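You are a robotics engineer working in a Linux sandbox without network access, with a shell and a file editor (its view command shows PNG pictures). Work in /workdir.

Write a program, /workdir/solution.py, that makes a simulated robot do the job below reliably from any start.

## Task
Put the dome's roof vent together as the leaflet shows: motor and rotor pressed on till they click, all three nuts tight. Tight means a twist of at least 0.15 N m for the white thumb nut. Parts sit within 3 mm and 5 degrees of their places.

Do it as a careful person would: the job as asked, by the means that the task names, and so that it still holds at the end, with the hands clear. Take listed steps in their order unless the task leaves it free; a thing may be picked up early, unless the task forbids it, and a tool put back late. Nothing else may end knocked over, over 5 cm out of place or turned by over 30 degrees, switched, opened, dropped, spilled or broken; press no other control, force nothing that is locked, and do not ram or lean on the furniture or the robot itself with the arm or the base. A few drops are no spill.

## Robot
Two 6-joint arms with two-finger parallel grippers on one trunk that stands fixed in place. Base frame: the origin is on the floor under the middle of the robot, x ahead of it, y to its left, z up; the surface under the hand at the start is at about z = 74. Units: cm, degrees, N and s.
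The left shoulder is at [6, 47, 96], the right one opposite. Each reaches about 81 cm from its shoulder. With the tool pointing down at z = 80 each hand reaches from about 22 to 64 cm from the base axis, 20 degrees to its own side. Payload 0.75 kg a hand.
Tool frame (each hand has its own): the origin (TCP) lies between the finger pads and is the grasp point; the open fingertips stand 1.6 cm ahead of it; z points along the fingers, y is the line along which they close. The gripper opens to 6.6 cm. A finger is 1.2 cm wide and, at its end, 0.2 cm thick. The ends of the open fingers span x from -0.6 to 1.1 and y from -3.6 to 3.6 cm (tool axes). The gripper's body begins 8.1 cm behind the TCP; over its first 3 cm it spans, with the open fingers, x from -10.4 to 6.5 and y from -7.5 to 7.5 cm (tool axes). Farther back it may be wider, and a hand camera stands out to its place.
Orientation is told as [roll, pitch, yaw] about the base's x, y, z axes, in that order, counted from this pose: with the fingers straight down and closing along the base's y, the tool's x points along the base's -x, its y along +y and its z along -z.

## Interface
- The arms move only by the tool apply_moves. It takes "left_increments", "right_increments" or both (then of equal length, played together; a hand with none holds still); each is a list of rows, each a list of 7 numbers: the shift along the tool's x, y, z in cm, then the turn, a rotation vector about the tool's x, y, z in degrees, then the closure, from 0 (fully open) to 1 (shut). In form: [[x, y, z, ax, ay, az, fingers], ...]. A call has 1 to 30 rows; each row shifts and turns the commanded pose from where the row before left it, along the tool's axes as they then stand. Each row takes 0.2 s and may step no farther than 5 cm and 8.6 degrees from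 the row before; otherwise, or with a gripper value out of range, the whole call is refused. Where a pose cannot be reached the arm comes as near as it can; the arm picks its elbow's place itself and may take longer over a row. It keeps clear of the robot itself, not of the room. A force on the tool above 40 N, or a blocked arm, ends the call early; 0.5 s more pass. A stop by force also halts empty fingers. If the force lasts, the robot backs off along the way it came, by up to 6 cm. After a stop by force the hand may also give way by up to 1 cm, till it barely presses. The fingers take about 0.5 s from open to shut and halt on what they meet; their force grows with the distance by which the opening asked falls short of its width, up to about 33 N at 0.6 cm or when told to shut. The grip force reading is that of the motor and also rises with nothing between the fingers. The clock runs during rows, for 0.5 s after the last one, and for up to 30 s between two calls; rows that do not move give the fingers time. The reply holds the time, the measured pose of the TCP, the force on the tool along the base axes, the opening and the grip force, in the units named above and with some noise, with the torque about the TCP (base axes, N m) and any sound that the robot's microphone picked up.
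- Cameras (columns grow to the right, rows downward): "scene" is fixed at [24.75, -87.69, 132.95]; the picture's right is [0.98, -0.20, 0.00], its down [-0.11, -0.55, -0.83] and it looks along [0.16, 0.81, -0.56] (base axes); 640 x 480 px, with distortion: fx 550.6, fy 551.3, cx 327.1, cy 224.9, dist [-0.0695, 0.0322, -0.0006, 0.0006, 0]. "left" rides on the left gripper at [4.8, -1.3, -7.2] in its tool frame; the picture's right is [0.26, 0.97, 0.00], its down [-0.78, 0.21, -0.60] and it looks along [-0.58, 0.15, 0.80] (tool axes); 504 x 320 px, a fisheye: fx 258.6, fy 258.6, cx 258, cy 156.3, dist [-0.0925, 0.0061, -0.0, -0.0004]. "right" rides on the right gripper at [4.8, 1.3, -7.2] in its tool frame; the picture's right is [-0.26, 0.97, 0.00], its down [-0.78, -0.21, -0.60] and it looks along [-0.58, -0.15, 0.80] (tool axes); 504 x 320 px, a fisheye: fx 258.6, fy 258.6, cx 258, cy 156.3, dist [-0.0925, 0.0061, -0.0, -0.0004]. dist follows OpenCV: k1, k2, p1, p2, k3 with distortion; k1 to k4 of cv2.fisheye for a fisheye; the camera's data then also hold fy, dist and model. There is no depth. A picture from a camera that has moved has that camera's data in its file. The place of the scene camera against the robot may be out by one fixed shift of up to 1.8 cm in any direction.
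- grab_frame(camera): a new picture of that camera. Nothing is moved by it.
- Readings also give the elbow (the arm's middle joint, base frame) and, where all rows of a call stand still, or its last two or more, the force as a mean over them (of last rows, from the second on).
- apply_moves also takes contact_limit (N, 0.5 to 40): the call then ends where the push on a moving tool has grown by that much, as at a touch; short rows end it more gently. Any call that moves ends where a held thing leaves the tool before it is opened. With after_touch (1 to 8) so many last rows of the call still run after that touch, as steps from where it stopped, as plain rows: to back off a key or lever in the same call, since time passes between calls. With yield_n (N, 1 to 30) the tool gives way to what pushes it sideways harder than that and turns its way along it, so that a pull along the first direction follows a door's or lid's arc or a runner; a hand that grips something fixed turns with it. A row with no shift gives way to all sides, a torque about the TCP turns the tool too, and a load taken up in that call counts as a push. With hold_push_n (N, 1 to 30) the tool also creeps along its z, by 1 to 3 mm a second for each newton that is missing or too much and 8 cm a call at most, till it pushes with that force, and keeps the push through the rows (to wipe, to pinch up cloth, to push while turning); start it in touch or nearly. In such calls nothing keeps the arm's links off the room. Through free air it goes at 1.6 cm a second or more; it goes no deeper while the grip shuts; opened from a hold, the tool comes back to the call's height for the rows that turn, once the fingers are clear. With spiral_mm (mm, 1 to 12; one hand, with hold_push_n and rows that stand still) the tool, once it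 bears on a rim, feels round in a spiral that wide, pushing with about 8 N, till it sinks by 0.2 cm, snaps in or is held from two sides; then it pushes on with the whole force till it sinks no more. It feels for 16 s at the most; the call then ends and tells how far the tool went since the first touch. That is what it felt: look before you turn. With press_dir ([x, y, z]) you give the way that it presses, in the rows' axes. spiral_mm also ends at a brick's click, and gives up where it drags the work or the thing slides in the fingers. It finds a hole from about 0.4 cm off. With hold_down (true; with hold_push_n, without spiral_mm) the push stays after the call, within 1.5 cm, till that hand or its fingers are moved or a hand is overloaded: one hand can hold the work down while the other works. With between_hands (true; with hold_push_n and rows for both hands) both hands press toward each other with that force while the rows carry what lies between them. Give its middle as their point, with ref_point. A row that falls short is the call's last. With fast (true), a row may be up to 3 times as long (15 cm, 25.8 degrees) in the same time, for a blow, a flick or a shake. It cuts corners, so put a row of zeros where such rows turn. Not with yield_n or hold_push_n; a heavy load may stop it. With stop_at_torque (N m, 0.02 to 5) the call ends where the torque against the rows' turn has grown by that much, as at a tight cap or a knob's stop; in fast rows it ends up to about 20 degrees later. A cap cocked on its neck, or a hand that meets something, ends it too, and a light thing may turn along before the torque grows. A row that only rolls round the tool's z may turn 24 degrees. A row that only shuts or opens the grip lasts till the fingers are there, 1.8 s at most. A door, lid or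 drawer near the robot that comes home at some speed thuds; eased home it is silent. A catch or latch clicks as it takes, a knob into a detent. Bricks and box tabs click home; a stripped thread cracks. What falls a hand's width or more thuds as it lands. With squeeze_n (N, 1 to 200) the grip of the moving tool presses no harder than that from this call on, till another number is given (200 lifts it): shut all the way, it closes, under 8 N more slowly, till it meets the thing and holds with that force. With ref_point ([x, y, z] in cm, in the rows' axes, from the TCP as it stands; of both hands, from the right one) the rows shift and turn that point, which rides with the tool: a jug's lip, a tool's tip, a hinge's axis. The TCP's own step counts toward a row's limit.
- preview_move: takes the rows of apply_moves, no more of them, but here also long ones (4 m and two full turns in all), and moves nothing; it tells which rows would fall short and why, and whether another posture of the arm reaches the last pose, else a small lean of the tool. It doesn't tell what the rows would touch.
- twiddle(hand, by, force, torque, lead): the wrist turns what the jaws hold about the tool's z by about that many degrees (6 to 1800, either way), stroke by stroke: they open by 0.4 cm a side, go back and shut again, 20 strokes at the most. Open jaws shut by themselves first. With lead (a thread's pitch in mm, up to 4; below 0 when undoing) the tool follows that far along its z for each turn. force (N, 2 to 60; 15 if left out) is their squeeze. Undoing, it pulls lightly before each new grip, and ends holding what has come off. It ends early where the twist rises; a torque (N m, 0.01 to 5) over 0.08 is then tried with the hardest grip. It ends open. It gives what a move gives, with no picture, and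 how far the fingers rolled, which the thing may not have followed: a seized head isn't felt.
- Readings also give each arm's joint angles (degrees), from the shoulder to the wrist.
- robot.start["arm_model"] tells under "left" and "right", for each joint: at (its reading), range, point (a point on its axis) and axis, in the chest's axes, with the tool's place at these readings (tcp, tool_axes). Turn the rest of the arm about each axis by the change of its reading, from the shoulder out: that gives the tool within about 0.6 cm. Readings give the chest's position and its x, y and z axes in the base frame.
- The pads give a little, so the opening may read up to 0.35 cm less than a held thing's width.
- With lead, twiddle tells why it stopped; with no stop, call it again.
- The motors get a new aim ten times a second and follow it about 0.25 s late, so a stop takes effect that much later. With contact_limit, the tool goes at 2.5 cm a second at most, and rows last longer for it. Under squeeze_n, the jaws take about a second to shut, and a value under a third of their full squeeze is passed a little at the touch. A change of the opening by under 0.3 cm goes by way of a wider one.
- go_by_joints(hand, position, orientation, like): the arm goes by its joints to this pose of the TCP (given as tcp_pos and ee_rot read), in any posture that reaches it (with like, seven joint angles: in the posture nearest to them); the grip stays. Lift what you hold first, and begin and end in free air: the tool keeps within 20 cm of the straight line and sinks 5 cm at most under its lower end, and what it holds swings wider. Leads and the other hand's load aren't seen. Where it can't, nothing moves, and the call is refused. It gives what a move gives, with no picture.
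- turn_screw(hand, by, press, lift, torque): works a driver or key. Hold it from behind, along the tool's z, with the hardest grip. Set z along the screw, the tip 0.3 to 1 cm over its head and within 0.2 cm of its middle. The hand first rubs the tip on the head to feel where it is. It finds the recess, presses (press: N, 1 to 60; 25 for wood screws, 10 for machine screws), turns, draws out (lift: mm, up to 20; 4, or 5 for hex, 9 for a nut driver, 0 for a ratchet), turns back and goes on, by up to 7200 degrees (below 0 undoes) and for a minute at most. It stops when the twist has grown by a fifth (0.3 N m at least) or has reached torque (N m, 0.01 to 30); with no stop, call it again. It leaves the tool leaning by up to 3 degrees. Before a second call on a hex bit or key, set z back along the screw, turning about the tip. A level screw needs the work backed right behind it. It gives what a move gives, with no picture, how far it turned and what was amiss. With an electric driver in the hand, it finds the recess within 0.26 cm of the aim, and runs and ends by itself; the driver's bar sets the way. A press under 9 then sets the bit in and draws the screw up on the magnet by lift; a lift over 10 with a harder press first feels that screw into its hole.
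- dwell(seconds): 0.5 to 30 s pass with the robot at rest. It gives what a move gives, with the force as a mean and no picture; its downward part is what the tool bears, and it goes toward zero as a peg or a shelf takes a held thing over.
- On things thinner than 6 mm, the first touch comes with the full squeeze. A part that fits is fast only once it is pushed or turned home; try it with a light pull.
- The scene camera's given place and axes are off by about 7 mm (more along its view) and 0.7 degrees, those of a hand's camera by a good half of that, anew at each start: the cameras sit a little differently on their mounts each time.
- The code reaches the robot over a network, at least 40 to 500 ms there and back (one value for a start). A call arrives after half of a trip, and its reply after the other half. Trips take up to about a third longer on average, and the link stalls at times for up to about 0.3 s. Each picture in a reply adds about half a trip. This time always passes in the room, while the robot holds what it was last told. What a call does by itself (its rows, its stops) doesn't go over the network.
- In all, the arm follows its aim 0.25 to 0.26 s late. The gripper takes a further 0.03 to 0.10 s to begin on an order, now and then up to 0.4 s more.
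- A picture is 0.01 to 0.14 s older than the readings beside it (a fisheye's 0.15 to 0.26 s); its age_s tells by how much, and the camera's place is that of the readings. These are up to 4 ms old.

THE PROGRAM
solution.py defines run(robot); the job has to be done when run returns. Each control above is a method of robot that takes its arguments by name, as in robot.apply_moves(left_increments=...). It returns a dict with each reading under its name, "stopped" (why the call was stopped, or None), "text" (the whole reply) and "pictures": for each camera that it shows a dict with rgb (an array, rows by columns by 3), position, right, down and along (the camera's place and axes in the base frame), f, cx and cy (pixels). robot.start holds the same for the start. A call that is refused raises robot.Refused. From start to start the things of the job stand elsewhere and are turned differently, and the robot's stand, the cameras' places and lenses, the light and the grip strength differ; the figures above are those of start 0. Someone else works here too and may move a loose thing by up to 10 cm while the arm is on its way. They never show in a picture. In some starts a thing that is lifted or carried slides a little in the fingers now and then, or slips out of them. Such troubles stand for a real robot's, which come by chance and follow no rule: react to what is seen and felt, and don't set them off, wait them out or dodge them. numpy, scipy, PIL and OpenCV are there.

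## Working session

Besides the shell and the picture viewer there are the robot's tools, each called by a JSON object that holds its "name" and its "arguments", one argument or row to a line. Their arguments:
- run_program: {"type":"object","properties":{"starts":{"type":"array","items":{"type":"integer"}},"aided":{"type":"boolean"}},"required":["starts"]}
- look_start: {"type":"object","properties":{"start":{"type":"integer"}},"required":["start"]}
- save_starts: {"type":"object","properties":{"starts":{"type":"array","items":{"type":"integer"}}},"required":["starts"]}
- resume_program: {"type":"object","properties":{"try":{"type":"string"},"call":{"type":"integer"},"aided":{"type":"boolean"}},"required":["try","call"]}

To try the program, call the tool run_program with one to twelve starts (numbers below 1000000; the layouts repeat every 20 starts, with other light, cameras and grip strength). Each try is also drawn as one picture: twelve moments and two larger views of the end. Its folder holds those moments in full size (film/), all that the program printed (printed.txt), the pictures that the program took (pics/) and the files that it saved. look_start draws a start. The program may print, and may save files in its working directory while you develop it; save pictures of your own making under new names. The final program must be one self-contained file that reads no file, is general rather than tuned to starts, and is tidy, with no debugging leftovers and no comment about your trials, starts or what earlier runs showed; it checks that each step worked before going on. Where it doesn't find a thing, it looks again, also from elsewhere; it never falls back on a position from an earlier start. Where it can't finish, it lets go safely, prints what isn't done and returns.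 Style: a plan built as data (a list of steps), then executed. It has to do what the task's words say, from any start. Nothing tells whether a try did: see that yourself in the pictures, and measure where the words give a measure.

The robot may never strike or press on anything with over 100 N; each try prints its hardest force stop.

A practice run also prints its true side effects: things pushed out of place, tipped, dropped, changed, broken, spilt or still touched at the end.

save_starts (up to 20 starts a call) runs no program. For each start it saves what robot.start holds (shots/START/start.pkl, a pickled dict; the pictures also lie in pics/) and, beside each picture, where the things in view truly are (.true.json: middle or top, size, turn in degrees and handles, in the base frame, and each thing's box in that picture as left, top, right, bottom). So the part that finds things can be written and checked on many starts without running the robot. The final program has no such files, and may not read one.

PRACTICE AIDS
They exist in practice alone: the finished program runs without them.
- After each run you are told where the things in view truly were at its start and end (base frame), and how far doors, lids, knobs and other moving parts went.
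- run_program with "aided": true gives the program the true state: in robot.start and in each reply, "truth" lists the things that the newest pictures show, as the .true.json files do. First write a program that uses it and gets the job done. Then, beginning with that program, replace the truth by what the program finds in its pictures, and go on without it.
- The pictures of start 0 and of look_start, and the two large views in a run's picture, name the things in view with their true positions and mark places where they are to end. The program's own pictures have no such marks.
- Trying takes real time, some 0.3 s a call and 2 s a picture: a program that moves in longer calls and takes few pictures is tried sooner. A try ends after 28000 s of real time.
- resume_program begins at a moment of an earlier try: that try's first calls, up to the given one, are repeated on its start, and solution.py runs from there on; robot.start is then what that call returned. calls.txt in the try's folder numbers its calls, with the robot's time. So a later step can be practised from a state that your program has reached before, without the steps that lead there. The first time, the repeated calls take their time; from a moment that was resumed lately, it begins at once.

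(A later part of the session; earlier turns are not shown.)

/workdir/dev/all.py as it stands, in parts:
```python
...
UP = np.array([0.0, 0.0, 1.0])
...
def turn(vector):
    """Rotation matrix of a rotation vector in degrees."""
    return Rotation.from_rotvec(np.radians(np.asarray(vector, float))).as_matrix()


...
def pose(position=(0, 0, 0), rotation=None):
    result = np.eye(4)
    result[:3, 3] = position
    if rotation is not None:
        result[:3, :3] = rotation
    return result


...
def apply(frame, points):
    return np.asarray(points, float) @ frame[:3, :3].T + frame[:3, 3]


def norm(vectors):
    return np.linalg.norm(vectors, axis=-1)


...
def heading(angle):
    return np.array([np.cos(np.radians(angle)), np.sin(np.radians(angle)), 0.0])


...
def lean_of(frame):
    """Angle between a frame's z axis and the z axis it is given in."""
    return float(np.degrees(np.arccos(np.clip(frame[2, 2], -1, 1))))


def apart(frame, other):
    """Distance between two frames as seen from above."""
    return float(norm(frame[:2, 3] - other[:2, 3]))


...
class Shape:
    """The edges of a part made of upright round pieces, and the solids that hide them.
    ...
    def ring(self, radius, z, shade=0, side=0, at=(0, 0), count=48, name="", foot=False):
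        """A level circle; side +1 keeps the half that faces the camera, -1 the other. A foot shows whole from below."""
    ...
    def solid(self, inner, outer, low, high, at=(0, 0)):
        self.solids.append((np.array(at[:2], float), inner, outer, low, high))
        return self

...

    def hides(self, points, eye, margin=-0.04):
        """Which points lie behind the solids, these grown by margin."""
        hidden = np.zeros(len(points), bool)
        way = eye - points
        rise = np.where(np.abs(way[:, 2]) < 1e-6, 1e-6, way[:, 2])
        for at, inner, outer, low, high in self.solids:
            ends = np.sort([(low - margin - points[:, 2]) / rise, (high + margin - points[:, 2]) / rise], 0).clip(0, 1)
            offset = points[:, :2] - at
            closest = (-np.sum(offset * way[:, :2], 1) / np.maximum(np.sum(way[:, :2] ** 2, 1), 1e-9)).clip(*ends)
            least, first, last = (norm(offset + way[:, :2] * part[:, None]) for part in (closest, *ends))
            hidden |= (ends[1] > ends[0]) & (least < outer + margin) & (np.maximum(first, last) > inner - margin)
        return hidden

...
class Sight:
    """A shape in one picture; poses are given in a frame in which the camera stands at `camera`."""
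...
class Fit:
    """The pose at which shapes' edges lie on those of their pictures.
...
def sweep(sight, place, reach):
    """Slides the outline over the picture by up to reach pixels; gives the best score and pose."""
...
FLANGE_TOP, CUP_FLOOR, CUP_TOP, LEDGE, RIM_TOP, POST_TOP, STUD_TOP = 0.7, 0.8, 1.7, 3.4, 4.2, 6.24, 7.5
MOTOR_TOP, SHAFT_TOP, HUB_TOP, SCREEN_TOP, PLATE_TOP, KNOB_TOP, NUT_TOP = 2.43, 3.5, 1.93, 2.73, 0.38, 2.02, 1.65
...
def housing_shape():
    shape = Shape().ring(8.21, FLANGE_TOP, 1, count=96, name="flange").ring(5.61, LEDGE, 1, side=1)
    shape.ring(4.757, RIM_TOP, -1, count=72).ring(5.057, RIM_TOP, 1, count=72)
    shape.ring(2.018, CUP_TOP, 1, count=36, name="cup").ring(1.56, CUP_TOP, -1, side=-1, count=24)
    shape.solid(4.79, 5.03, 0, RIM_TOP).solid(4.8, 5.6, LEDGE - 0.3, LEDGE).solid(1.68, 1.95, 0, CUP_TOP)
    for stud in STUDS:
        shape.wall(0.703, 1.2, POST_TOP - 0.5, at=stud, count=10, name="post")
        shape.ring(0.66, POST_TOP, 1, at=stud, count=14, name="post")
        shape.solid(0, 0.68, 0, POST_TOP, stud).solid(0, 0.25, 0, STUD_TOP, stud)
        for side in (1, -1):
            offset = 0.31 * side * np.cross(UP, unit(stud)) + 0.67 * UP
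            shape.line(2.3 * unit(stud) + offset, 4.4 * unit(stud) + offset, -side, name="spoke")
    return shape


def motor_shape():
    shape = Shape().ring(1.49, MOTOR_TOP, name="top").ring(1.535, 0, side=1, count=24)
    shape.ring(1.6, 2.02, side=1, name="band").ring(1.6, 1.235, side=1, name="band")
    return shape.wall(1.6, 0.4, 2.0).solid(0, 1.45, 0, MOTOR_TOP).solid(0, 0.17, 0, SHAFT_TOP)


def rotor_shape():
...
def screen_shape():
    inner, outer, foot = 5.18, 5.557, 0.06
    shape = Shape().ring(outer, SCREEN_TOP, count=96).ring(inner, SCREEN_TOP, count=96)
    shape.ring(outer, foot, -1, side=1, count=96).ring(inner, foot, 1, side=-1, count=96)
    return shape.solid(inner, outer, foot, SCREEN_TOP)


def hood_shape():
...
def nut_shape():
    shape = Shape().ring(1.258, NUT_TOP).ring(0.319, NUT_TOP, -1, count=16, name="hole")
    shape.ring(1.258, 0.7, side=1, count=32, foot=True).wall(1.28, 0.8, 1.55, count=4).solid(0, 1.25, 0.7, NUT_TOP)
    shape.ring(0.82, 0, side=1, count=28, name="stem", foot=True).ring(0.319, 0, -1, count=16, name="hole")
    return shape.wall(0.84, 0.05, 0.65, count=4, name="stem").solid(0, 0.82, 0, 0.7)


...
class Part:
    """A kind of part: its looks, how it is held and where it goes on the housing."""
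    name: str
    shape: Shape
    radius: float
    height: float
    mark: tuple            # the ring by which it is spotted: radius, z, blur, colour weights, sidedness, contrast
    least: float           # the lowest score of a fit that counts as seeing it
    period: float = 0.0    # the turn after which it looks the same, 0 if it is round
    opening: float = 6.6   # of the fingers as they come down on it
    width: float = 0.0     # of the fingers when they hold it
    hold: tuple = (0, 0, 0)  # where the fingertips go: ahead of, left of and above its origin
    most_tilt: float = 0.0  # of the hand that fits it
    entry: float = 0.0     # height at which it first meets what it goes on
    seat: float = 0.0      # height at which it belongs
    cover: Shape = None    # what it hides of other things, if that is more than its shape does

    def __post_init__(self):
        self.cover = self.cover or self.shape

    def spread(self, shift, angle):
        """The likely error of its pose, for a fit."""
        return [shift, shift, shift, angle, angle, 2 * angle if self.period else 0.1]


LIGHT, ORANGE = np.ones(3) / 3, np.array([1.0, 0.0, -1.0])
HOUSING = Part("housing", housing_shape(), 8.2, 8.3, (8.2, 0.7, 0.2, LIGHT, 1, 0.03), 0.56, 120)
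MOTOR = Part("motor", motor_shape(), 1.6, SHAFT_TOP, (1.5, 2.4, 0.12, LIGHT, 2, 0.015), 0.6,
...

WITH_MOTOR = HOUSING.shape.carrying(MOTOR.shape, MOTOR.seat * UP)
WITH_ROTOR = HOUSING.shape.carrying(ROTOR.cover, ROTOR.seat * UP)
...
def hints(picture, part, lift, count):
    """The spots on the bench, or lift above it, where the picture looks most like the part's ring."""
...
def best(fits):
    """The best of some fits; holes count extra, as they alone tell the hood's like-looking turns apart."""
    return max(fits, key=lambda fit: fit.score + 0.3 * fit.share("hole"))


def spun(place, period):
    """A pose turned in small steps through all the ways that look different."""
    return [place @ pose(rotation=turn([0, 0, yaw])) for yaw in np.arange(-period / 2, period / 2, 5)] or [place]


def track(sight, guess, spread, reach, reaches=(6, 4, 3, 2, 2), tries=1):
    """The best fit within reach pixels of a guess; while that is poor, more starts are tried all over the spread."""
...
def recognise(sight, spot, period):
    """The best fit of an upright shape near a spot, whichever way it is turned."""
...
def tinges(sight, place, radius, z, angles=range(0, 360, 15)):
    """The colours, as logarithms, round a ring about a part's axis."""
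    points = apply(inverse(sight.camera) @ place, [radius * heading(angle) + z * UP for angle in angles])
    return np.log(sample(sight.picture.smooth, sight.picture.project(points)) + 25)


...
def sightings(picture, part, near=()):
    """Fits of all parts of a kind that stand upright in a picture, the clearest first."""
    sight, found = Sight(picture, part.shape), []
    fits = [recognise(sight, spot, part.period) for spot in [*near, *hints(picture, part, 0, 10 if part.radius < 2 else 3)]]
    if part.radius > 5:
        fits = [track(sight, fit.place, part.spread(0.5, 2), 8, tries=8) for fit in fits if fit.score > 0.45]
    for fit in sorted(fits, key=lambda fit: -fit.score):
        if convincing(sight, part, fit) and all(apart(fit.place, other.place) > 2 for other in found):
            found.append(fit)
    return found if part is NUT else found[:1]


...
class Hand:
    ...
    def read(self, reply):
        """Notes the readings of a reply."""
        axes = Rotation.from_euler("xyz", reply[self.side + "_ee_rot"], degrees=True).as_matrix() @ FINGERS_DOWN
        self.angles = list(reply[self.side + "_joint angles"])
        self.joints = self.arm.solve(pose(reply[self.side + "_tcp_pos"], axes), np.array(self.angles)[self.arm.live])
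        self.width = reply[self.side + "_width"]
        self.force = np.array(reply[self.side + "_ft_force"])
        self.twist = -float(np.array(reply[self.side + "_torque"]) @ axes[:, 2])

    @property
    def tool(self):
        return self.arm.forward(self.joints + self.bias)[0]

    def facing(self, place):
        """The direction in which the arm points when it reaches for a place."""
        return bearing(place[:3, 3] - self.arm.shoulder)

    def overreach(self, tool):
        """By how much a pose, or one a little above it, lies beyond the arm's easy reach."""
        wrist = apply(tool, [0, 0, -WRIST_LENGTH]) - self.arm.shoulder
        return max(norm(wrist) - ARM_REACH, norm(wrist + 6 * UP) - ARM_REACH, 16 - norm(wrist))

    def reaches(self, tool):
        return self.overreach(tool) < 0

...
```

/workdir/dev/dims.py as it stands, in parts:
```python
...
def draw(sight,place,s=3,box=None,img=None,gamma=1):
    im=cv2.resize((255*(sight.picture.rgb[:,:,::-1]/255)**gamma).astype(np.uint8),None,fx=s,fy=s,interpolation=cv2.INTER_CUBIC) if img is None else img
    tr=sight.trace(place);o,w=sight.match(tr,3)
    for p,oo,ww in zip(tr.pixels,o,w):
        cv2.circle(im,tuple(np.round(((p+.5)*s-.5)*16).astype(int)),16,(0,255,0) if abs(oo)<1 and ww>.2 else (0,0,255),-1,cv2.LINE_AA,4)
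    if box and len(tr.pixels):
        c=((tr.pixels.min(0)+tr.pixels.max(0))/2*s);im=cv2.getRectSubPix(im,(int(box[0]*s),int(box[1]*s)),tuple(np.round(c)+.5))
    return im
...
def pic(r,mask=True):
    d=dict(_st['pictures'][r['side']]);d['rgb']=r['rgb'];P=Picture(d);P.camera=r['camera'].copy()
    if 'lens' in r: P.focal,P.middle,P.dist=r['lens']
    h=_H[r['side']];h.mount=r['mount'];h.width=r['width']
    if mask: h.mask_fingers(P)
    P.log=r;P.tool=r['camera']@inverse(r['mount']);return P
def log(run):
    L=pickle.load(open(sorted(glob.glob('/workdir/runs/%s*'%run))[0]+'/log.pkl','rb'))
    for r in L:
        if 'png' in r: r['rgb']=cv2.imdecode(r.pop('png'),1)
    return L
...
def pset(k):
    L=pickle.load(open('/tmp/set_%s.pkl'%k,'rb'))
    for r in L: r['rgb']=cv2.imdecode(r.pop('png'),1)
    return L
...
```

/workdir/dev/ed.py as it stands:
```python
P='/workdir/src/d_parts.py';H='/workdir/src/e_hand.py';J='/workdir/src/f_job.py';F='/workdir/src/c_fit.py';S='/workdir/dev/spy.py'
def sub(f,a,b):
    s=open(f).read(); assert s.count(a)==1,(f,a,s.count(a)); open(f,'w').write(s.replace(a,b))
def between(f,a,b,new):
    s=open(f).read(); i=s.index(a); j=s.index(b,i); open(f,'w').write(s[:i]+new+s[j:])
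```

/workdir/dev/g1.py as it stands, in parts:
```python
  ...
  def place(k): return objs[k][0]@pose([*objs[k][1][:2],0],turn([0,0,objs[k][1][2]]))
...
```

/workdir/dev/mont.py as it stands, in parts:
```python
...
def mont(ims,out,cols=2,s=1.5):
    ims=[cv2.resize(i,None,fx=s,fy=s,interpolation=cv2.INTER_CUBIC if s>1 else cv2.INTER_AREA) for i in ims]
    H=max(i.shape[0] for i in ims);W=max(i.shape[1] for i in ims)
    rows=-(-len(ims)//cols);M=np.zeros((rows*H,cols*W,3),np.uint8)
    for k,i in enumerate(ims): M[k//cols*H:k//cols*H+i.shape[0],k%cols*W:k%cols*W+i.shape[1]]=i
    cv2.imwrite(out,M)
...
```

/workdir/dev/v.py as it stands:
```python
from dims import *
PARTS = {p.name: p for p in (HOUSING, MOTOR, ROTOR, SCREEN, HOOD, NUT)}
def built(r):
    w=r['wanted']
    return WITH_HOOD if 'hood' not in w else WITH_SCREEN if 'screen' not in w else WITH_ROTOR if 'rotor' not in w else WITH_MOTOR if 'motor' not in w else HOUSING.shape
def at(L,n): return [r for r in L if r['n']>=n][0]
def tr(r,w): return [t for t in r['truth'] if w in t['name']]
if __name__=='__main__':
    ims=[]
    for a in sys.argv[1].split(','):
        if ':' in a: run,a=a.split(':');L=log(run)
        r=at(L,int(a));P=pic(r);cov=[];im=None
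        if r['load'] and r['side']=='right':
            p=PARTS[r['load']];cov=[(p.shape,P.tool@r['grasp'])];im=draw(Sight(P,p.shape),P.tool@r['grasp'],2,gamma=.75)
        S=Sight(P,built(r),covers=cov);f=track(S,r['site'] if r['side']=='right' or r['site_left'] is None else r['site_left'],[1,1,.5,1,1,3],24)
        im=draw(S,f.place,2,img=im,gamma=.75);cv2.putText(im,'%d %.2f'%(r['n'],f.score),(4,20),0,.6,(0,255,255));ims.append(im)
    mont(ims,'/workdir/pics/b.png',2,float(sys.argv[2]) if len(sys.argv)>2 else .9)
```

View /workdir/pics/b.png

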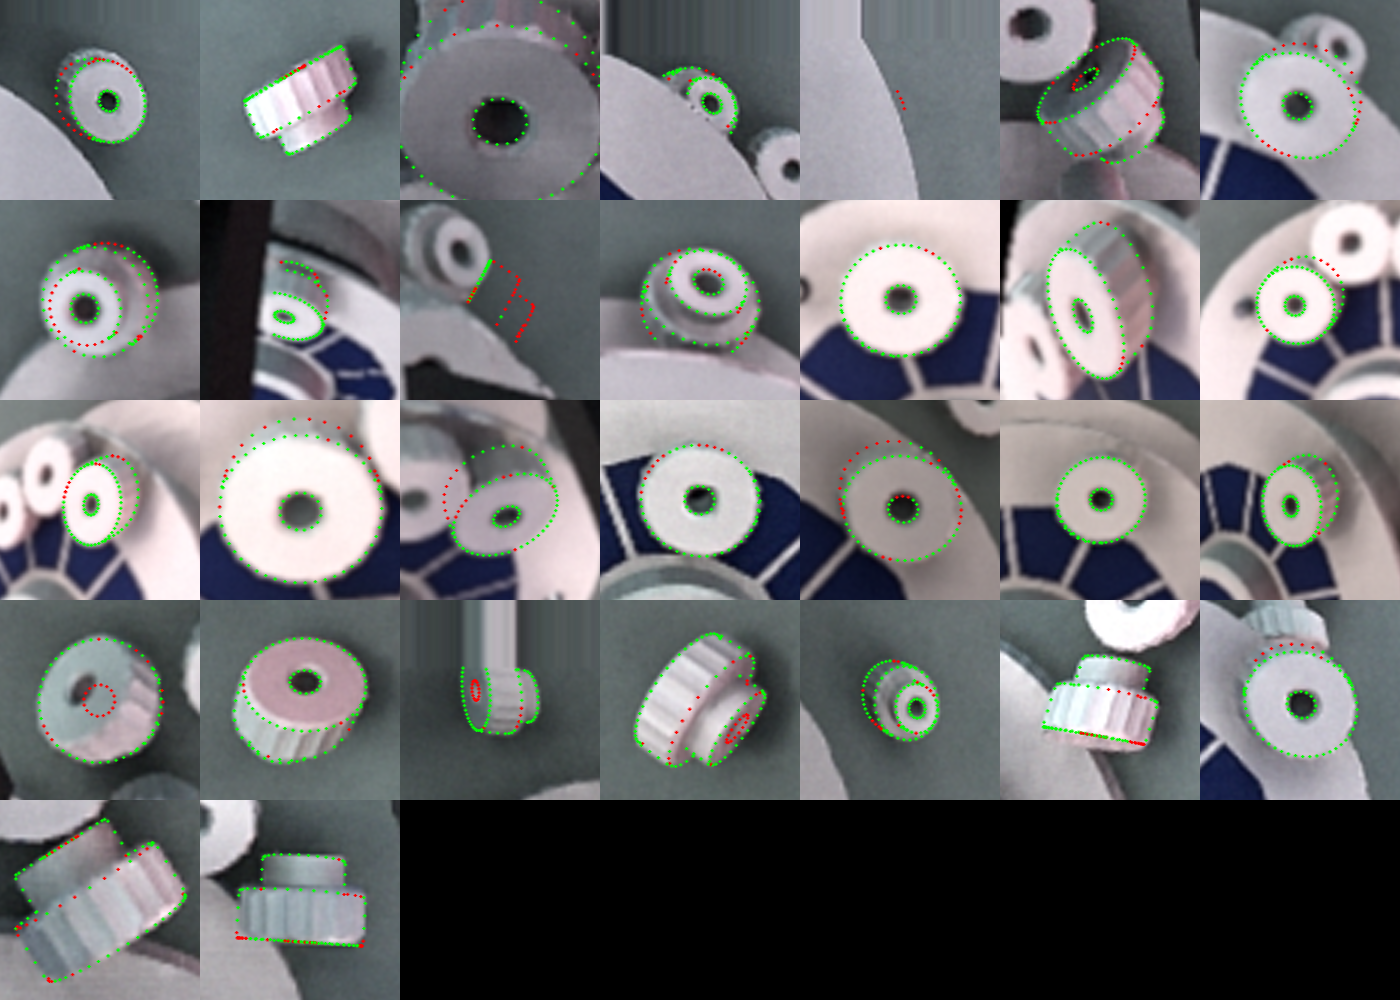

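```bash
cd /workdir/dev; grep -ah -A1 "^> .* take" ../runs/04[02]*/out.txt | grep -av "^--" | paste - - | sed -E 's/^> [0-9]+ [0-9.]+ take ([a-z]+ [a-z]+).* G \[[^]]*\] \[ *([-0-9]+)\..*/\1 \2/' | grep -av take | sort | uniq -c | awk '{printf "%s %s %s:%s; ",$2,$3,$4,$1}'; echo
python3 - <<'E'
from ed import *
sub(F,'''    def hides(self''','''    def touches(self, points, margin):
        """Which points lie in the solids, these grown by margin."""
        inside = np.zeros(len(points), bool)
        for at, inner, outer, low, high in self.solids:
            out, z = norm(points[:, :2] - at), points[:, 2]
            inside |= np.max([inner - out, out - outer, low - z, z - high], 0) < margin
        return inside

    def hides(self''')
sub(P,'''.solid(4.8, 5.6, LEDGE - 0.3, LEDGE).solid(1.68, 1.95, 0, CUP_TOP)
''','''.solid(4.8, 5.6, LEDGE - 0.3, LEDGE)
    shape.solid(1.68, 1.95, 0, CUP_TOP).solid(4.8, 8.2, 0, FLANGE_TOP)
''')
sub(P,"ring(1.535, 0, side=1, count=24)","ring(1.535, 0, side=1, count=24, foot=True)")
sub(P,'''    least: float           # the lowest''','''    paint: tuple           # a ring on which its colour stands out: radius, z, colour weights, contrast
    leans: tuple           # the angles from upright at which it may come to rest
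    least: float           # the lowest''')
sub(P,"# where the fingertips go: ahead of, left of and above its origin","# where the fingers grip it: ahead of, left of and above its origin")
sub(P,'''    def spread(self, shift, angle):''','''    @property
    def small(self):
        return self.radius < 2

    def middle(self, place):
        return apply(place, self.height / 2 * UP)

    def spread(self, shift, angle):''')
between(P,'HOUSING = Part(','WITH_MOTOR =','''HOUSING = Part("housing", housing_shape(), 8.2, 8.3, (8.2, 0.7, 0.2, LIGHT, 1, 0.03), (7.5, 0.7, LIGHT, 0.2),
               leans=(0,), least=0.56, period=120)
MOTOR = Part("motor", motor_shape(), 1.6, SHAFT_TOP, (1.5, 2.4, 0.12, LIGHT, 2, 0.015), (1.6, 1.63, -ORANGE, 0.2),
             leans=(0, 30, 60, 90, 120, 150), least=0.6,
             opening=5.5, width=3.06, hold=(0.0, 0, 1.8), most_tilt=10, entry=CUP_TOP, seat=CUP_FLOOR)
ROTOR = Part("rotor", rotor_shape(), 4.4, HUB_TOP, (4.2, 0.5, 0.9, ORANGE, 1, 0.15), (3.0, 0.5, ORANGE, 0.6),
             leans=(0, 15, 30, 45), least=0.6, period=72,
             opening=5.0, width=2.24, hold=(0.0, 0, 1.5), most_tilt=10, entry=CUP_FLOOR + SHAFT_TOP, seat=3.3,
             cover=Shape().solid(0, 4.3, 0.2, 0.8).solid(0, 1.2, 0, HUB_TOP))
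SCREEN = Part("screen", screen_shape(), 5.6, SCREEN_TOP, (5.4, 1.4, 0.3, LIGHT, 2, 0.03), (5.37, 2.6, -LIGHT, 0.1),
              leans=(0, 10, 20, 30, 45), least=0.64,
              opening=3.0, width=0.32, hold=(0.0, -5.37, 1.9), most_tilt=12, entry=RIM_TOP, seat=LEDGE)
HOOD = Part("hood", hood_shape(), 8.2, KNOB_TOP, (5.5, 0.44, 0.3, -ORANGE, 1, 0.05), (4.3, 0.44, -ORANGE, 0.25),
            leans=(0, 12, 25), least=0.55, period=120,
            opening=6.6, width=5.25, hold=(0.0, 0, 1.3), most_tilt=42, entry=STUD_TOP, seat=POST_TOP)
NUT = Part("nut", nut_shape(), 1.3, NUT_TOP, (1.26, 1.65, 0.12, LIGHT, 1, 0.03), (0.9, 1.2, LIGHT, 0.1),
           leans=(0, 30, 60, 90, 120, 150, 180), least=0.72,
           opening=4.5, width=2.33, hold=(-0.1, 0, 1.1), most_tilt=2, entry=STUD_TOP, seat=POST_TOP + PLATE_TOP)

''')
sub(P,"hints(picture, part, 0, 10 if part.radius < 2 else 3)","hints(picture, part, 0, 10 if part.small else 3)")
s=open(P).read().rstrip('\n')+'''


def rummage(sight, part, middle):
    """The best fit of a part that lies any way up with its middle near a point."""
    starts, foot = [], pose(-part.height / 2 * UP)
    for lean in part.leans:
        ways = max(round(np.sin(np.radians(lean)) * (15 if part.small else 24)), 1)
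        for way in np.arange(ways) * 360 / ways:
            starts += [sweep(sight, place @ foot, 20) for place in spun(pose(middle, turn(lean * heading(way))), part.period)]
    starts.sort(key=lambda found: -found[0])
    fit = best(Fit([sight], start, part.spread(0.4 if part.small else 1.5, 10), (8, 6, 4, 3, 2, 2)) for _, start in starts[:30])
    if part.small and lean_of(fit.place) < 30:
        level = recognise(sight, part.middle(fit.place) + foot[:3, 3], part.period)
        return level if level.score > fit.score - 0.15 else fit
    return fit


def plausible(sight, part, fit):
    """Whether a fit, at whatever lean, may well show the part."""
    radius, z, tint, contrast = part.paint
    ground = np.log(np.median(sight.picture.smooth[sight.picture.usable > 0], 0) + 25)
    shows = np.quantile((tinges(sight, fit.place, radius, z) - ground) @ tint, 0.8) > contrast
    return shows and fit.score > 0.85 * part.least and fit.count > 55 and norm(fit.place[:3, 3] - sight.camera[:3, 3]) < 38


def leads(sights, part, lifts):
    """The poses in which a fallen part may lie, on the bench or lifted off it by so much, the likeliest first."""
    fits, places = [], []
    for sight in sights:
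        spots = (spot for lift in lifts for spot in hints(sight.picture, part, lift, 8 if part.small else 2))
        fits += [fit for fit in (rummage(sight, part, part.middle(pose(spot))) for spot in spots) if plausible(sight, part, fit)]
    for fit in sorted(fits, key=lambda fit: -fit.score):
        places += [fit.place] * all(apart(fit.place, other) > 2 for other in places)
    return places


'''
open(P,'w').write(s)
E
cat > t38.py <<'E'
from v import *
import time
from multiprocessing import Pool
def one(r):
    part=PARTS[r['w']];P=pic(r);t0=time.process_time()
    f=track(Sight(P,built(r)),r['site'],[1,1,.5,1,1,3],24);site=f.place if f.score>.5 else r['site']
    S=Sight(P,part.shape,covers=[(built(r),site)]);c=np.array(r['t']['centre'])
    lifts=((6.6,) if c[2]>80 else (0,)) if part is NUT else (0,) if part.small else (0,2,4) if c[2]<82 else (7,)
    ps=leads([S],part,lifts)
    s='%s %d d%.0f z%.0f t%d: '%(r['run'][-3:],r['n'],r['dist'],c[2],r['t']['tilt'])
    cs=[np.array(t['centre']) for t in tr(r,r['w'])]
    for p in ps:
        g=Fit([S],p,[.01]*6,(2,));m=part.middle(p)
        s+=('[OK t%.0f %.2f dz%.1f] '%(lean_of(p),g.score,m[2]-c[2]) if norm(m-c)<2.2 else 'o ' if min(norm(m-k) for k in cs)<2.2 else '(X %s t%.0f %.2f) '%(m.round(),lean_of(p),g.score))
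    k=3 if part.small else 1.2
    return s+'%.0fs'%(time.process_time()-t0),draw(S,ps[0] if ps else pose(c),k,box=(200/k,200/k))
L=[r for r in pset(sys.argv[1]) if r['w']==sys.argv[2] and r['where'][-1] in ('views','overlook','sits') and r['dist']<36]
L=L[::len(L)//35+1]
cv2.setNumThreads(0)
with Pool(8) as p: R=p.map(one,L,1)
for s,_ in R: print(s)
mont([i for _,i in R],'/workdir/pics/b.png',7,1)
E
nproc; export OMP_NUM_THREADS=1 OPENBLAS_NUM_THREADS=1; time python3 t38.py fallen nut; python3 t38.py fallen hood; python3 t38.py fallen rotor
```

```text
right hood -30:4; right hood -31:8; right hood -32:5; right hood -33:4; right hood -34:2; right motor -0:5; right motor 0:20; right nut -0:6; right nut -1:1; right nut 0:40; right nut 1:1; right nut 2:1; right rotor -0:7; right rotor 0:16; right screen -0:10; right screen 0:11; right screen 1:1; 
2
140 232 d23 z77 t0: [OK t0 0.76 dz-1.3] 6s
140 273 d32 z77 t0: [OK t0 0.88 dz-0.5] (X [41. -9. 74.] t31 0.80) o (X [ 44. -19.  76.] t92 0.62) 7s
141 318 d24 z75 t161: (X [ 38. -14.  75.] t167 0.88) [OK t0 0.85 dz-1.2] (X [ 60. -34.  76.] t67 0.62) 6s
141 341 d34 z75 t90: o 7s
142 226 d32 z82 t0: (X [ 44. -14.  81.] t0 0.90) (X [ 42. -20.  83.] t58 0.63) 6s
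142 251 d35 z75 t144: o (X [44. -8. 75.] t142 0.81) (X [ 44. -20.  77.] t91 0.69) (X [ 44. -18.  77.] t129 0.63) 7s
142 257 d29 z75 t144: o (X [44. -7. 75.] t147 0.81) 6s
142 259 d31 z75 t144: (X [45. -7. 75.] t143 0.84) (X [ 41. -12.  75.] t151 0.78) 6s
142 261 d28 z75 t144: o [OK t147 0.83 dz-0.1] (X [20.  5. 75.] t68 0.67) 6s
142 263 d27 z75 t144: (X [ 42. -12.  75.] t153 0.83) 5s
142 268 d33 z82 t0: (X [ 42. -15.  80.] t0 0.78) (X [ 41. -12.  83.] t0 0.65) 6s
143 253 d33 z82 t0: [OK t0 0.89 dz0.2] 6s
143 288 d32 z82 t0: o 6s
143 294 d28 z82 t0: [OK t0 0.85 dz-0.9] 6s
143 296 d24 z82 t0: [OK t0 0.86 dz-0.1] o 6s
143 300 d25 z82 t0: o 6s
144 257 d33 z82 t0: [OK t0 0.91 dz0.0] 6s
147 239 d32 z82 t0: [OK t0 0.84 dz0.8] 6s
147 288 d30 z75 t180: [OK t173 0.79 dz0.0] 5s
147 290 d25 z82 t0: [OK t0 0.86 dz-0.1] 6s
147 297 d35 z75 t180: [OK t31 0.77 dz-0.2] 6s
148 262 d35 z75 t90: o (X [ 36. -11.  75.] t112 0.66) (X [ 42. -17.  75.] t111 0.62) 5s
148 264 d30 z75 t61: [OK t58 0.86 dz-0.1] o o 6s
148 288 d33 z75 t180: o o (X [38. -2. 75.] t175 0.70) 6s
148 294 d29 z75 t180: o [OK t176 0.78 dz-0.1] 6s
148 296 d24 z75 t61: [OK t59 0.86 dz-0.2] (X [37. -2. 75.] t173 0.84) o 6s
148 300 d28 z75 t180: (X [37. -2. 75.] t175 0.83) o 5s
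148 334 d23 z75 t90: (X [37. -2. 75.] t175 0.89) [OK t91 0.75 dz0.0] 6s
148 354 d26 z75 t180: [OK t177 0.74 dz-0.0] o 6s
148 389 d25 z75 t180: [OK t177 0.87 dz0.3] 5s
150 252 d24 z75 t62: o [OK t66 0.85 dz-0.2] 5s
150 271 d33 z75 t62: o 6s
150 302 d27 z75 t90: o [OK t95 0.76 dz-0.2] 5s
145 203 d34 z77 t12: [OK t13 0.88 dz-0.1] 19s
110 54 d18 z78 t42: [OK t41 0.77 dz0.3] 17s
110 64 d29 z78 t42: [OK t41 0.84 dz0.2] 16s
110 66 d33 z78 t42: 14s
110 68 d31 z78 t42: (X [ 46. -12.  80.] t47 0.68) (X [20.  7. 79.] t43 0.54) 16s
110 78 d22 z78 t42: [OK t41 0.79 dz0.4] 17s
110 94 d31 z78 t42: (X [ 50. -15.  77.] t34 0.76) (X [ 46. -12.  80.] t47 0.69) (X [22.  8. 79.] t45 0.60) 15s
146 92 d34 z75 t180: [OK t7 0.81 dz1.0] 20s
151 99 d18 z80 t21: [OK t21 0.88 dz0.1] 15s
151 109 d19 z80 t21: [OK t20 0.86 dz0.0] (X [ 50. -18.  75.] t59 0.52) 16s
151 111 d14 z80 t21: [OK t21 0.84 dz0.0] 16s
151 121 d27 z80 t21: [OK t20 0.90 dz0.0] 14s
151 125 d29 z80 t21: [OK t21 0.82 dz0.2] 14s
real	1m41.834s
user	3m17.092s
sys	0m0.501s
```

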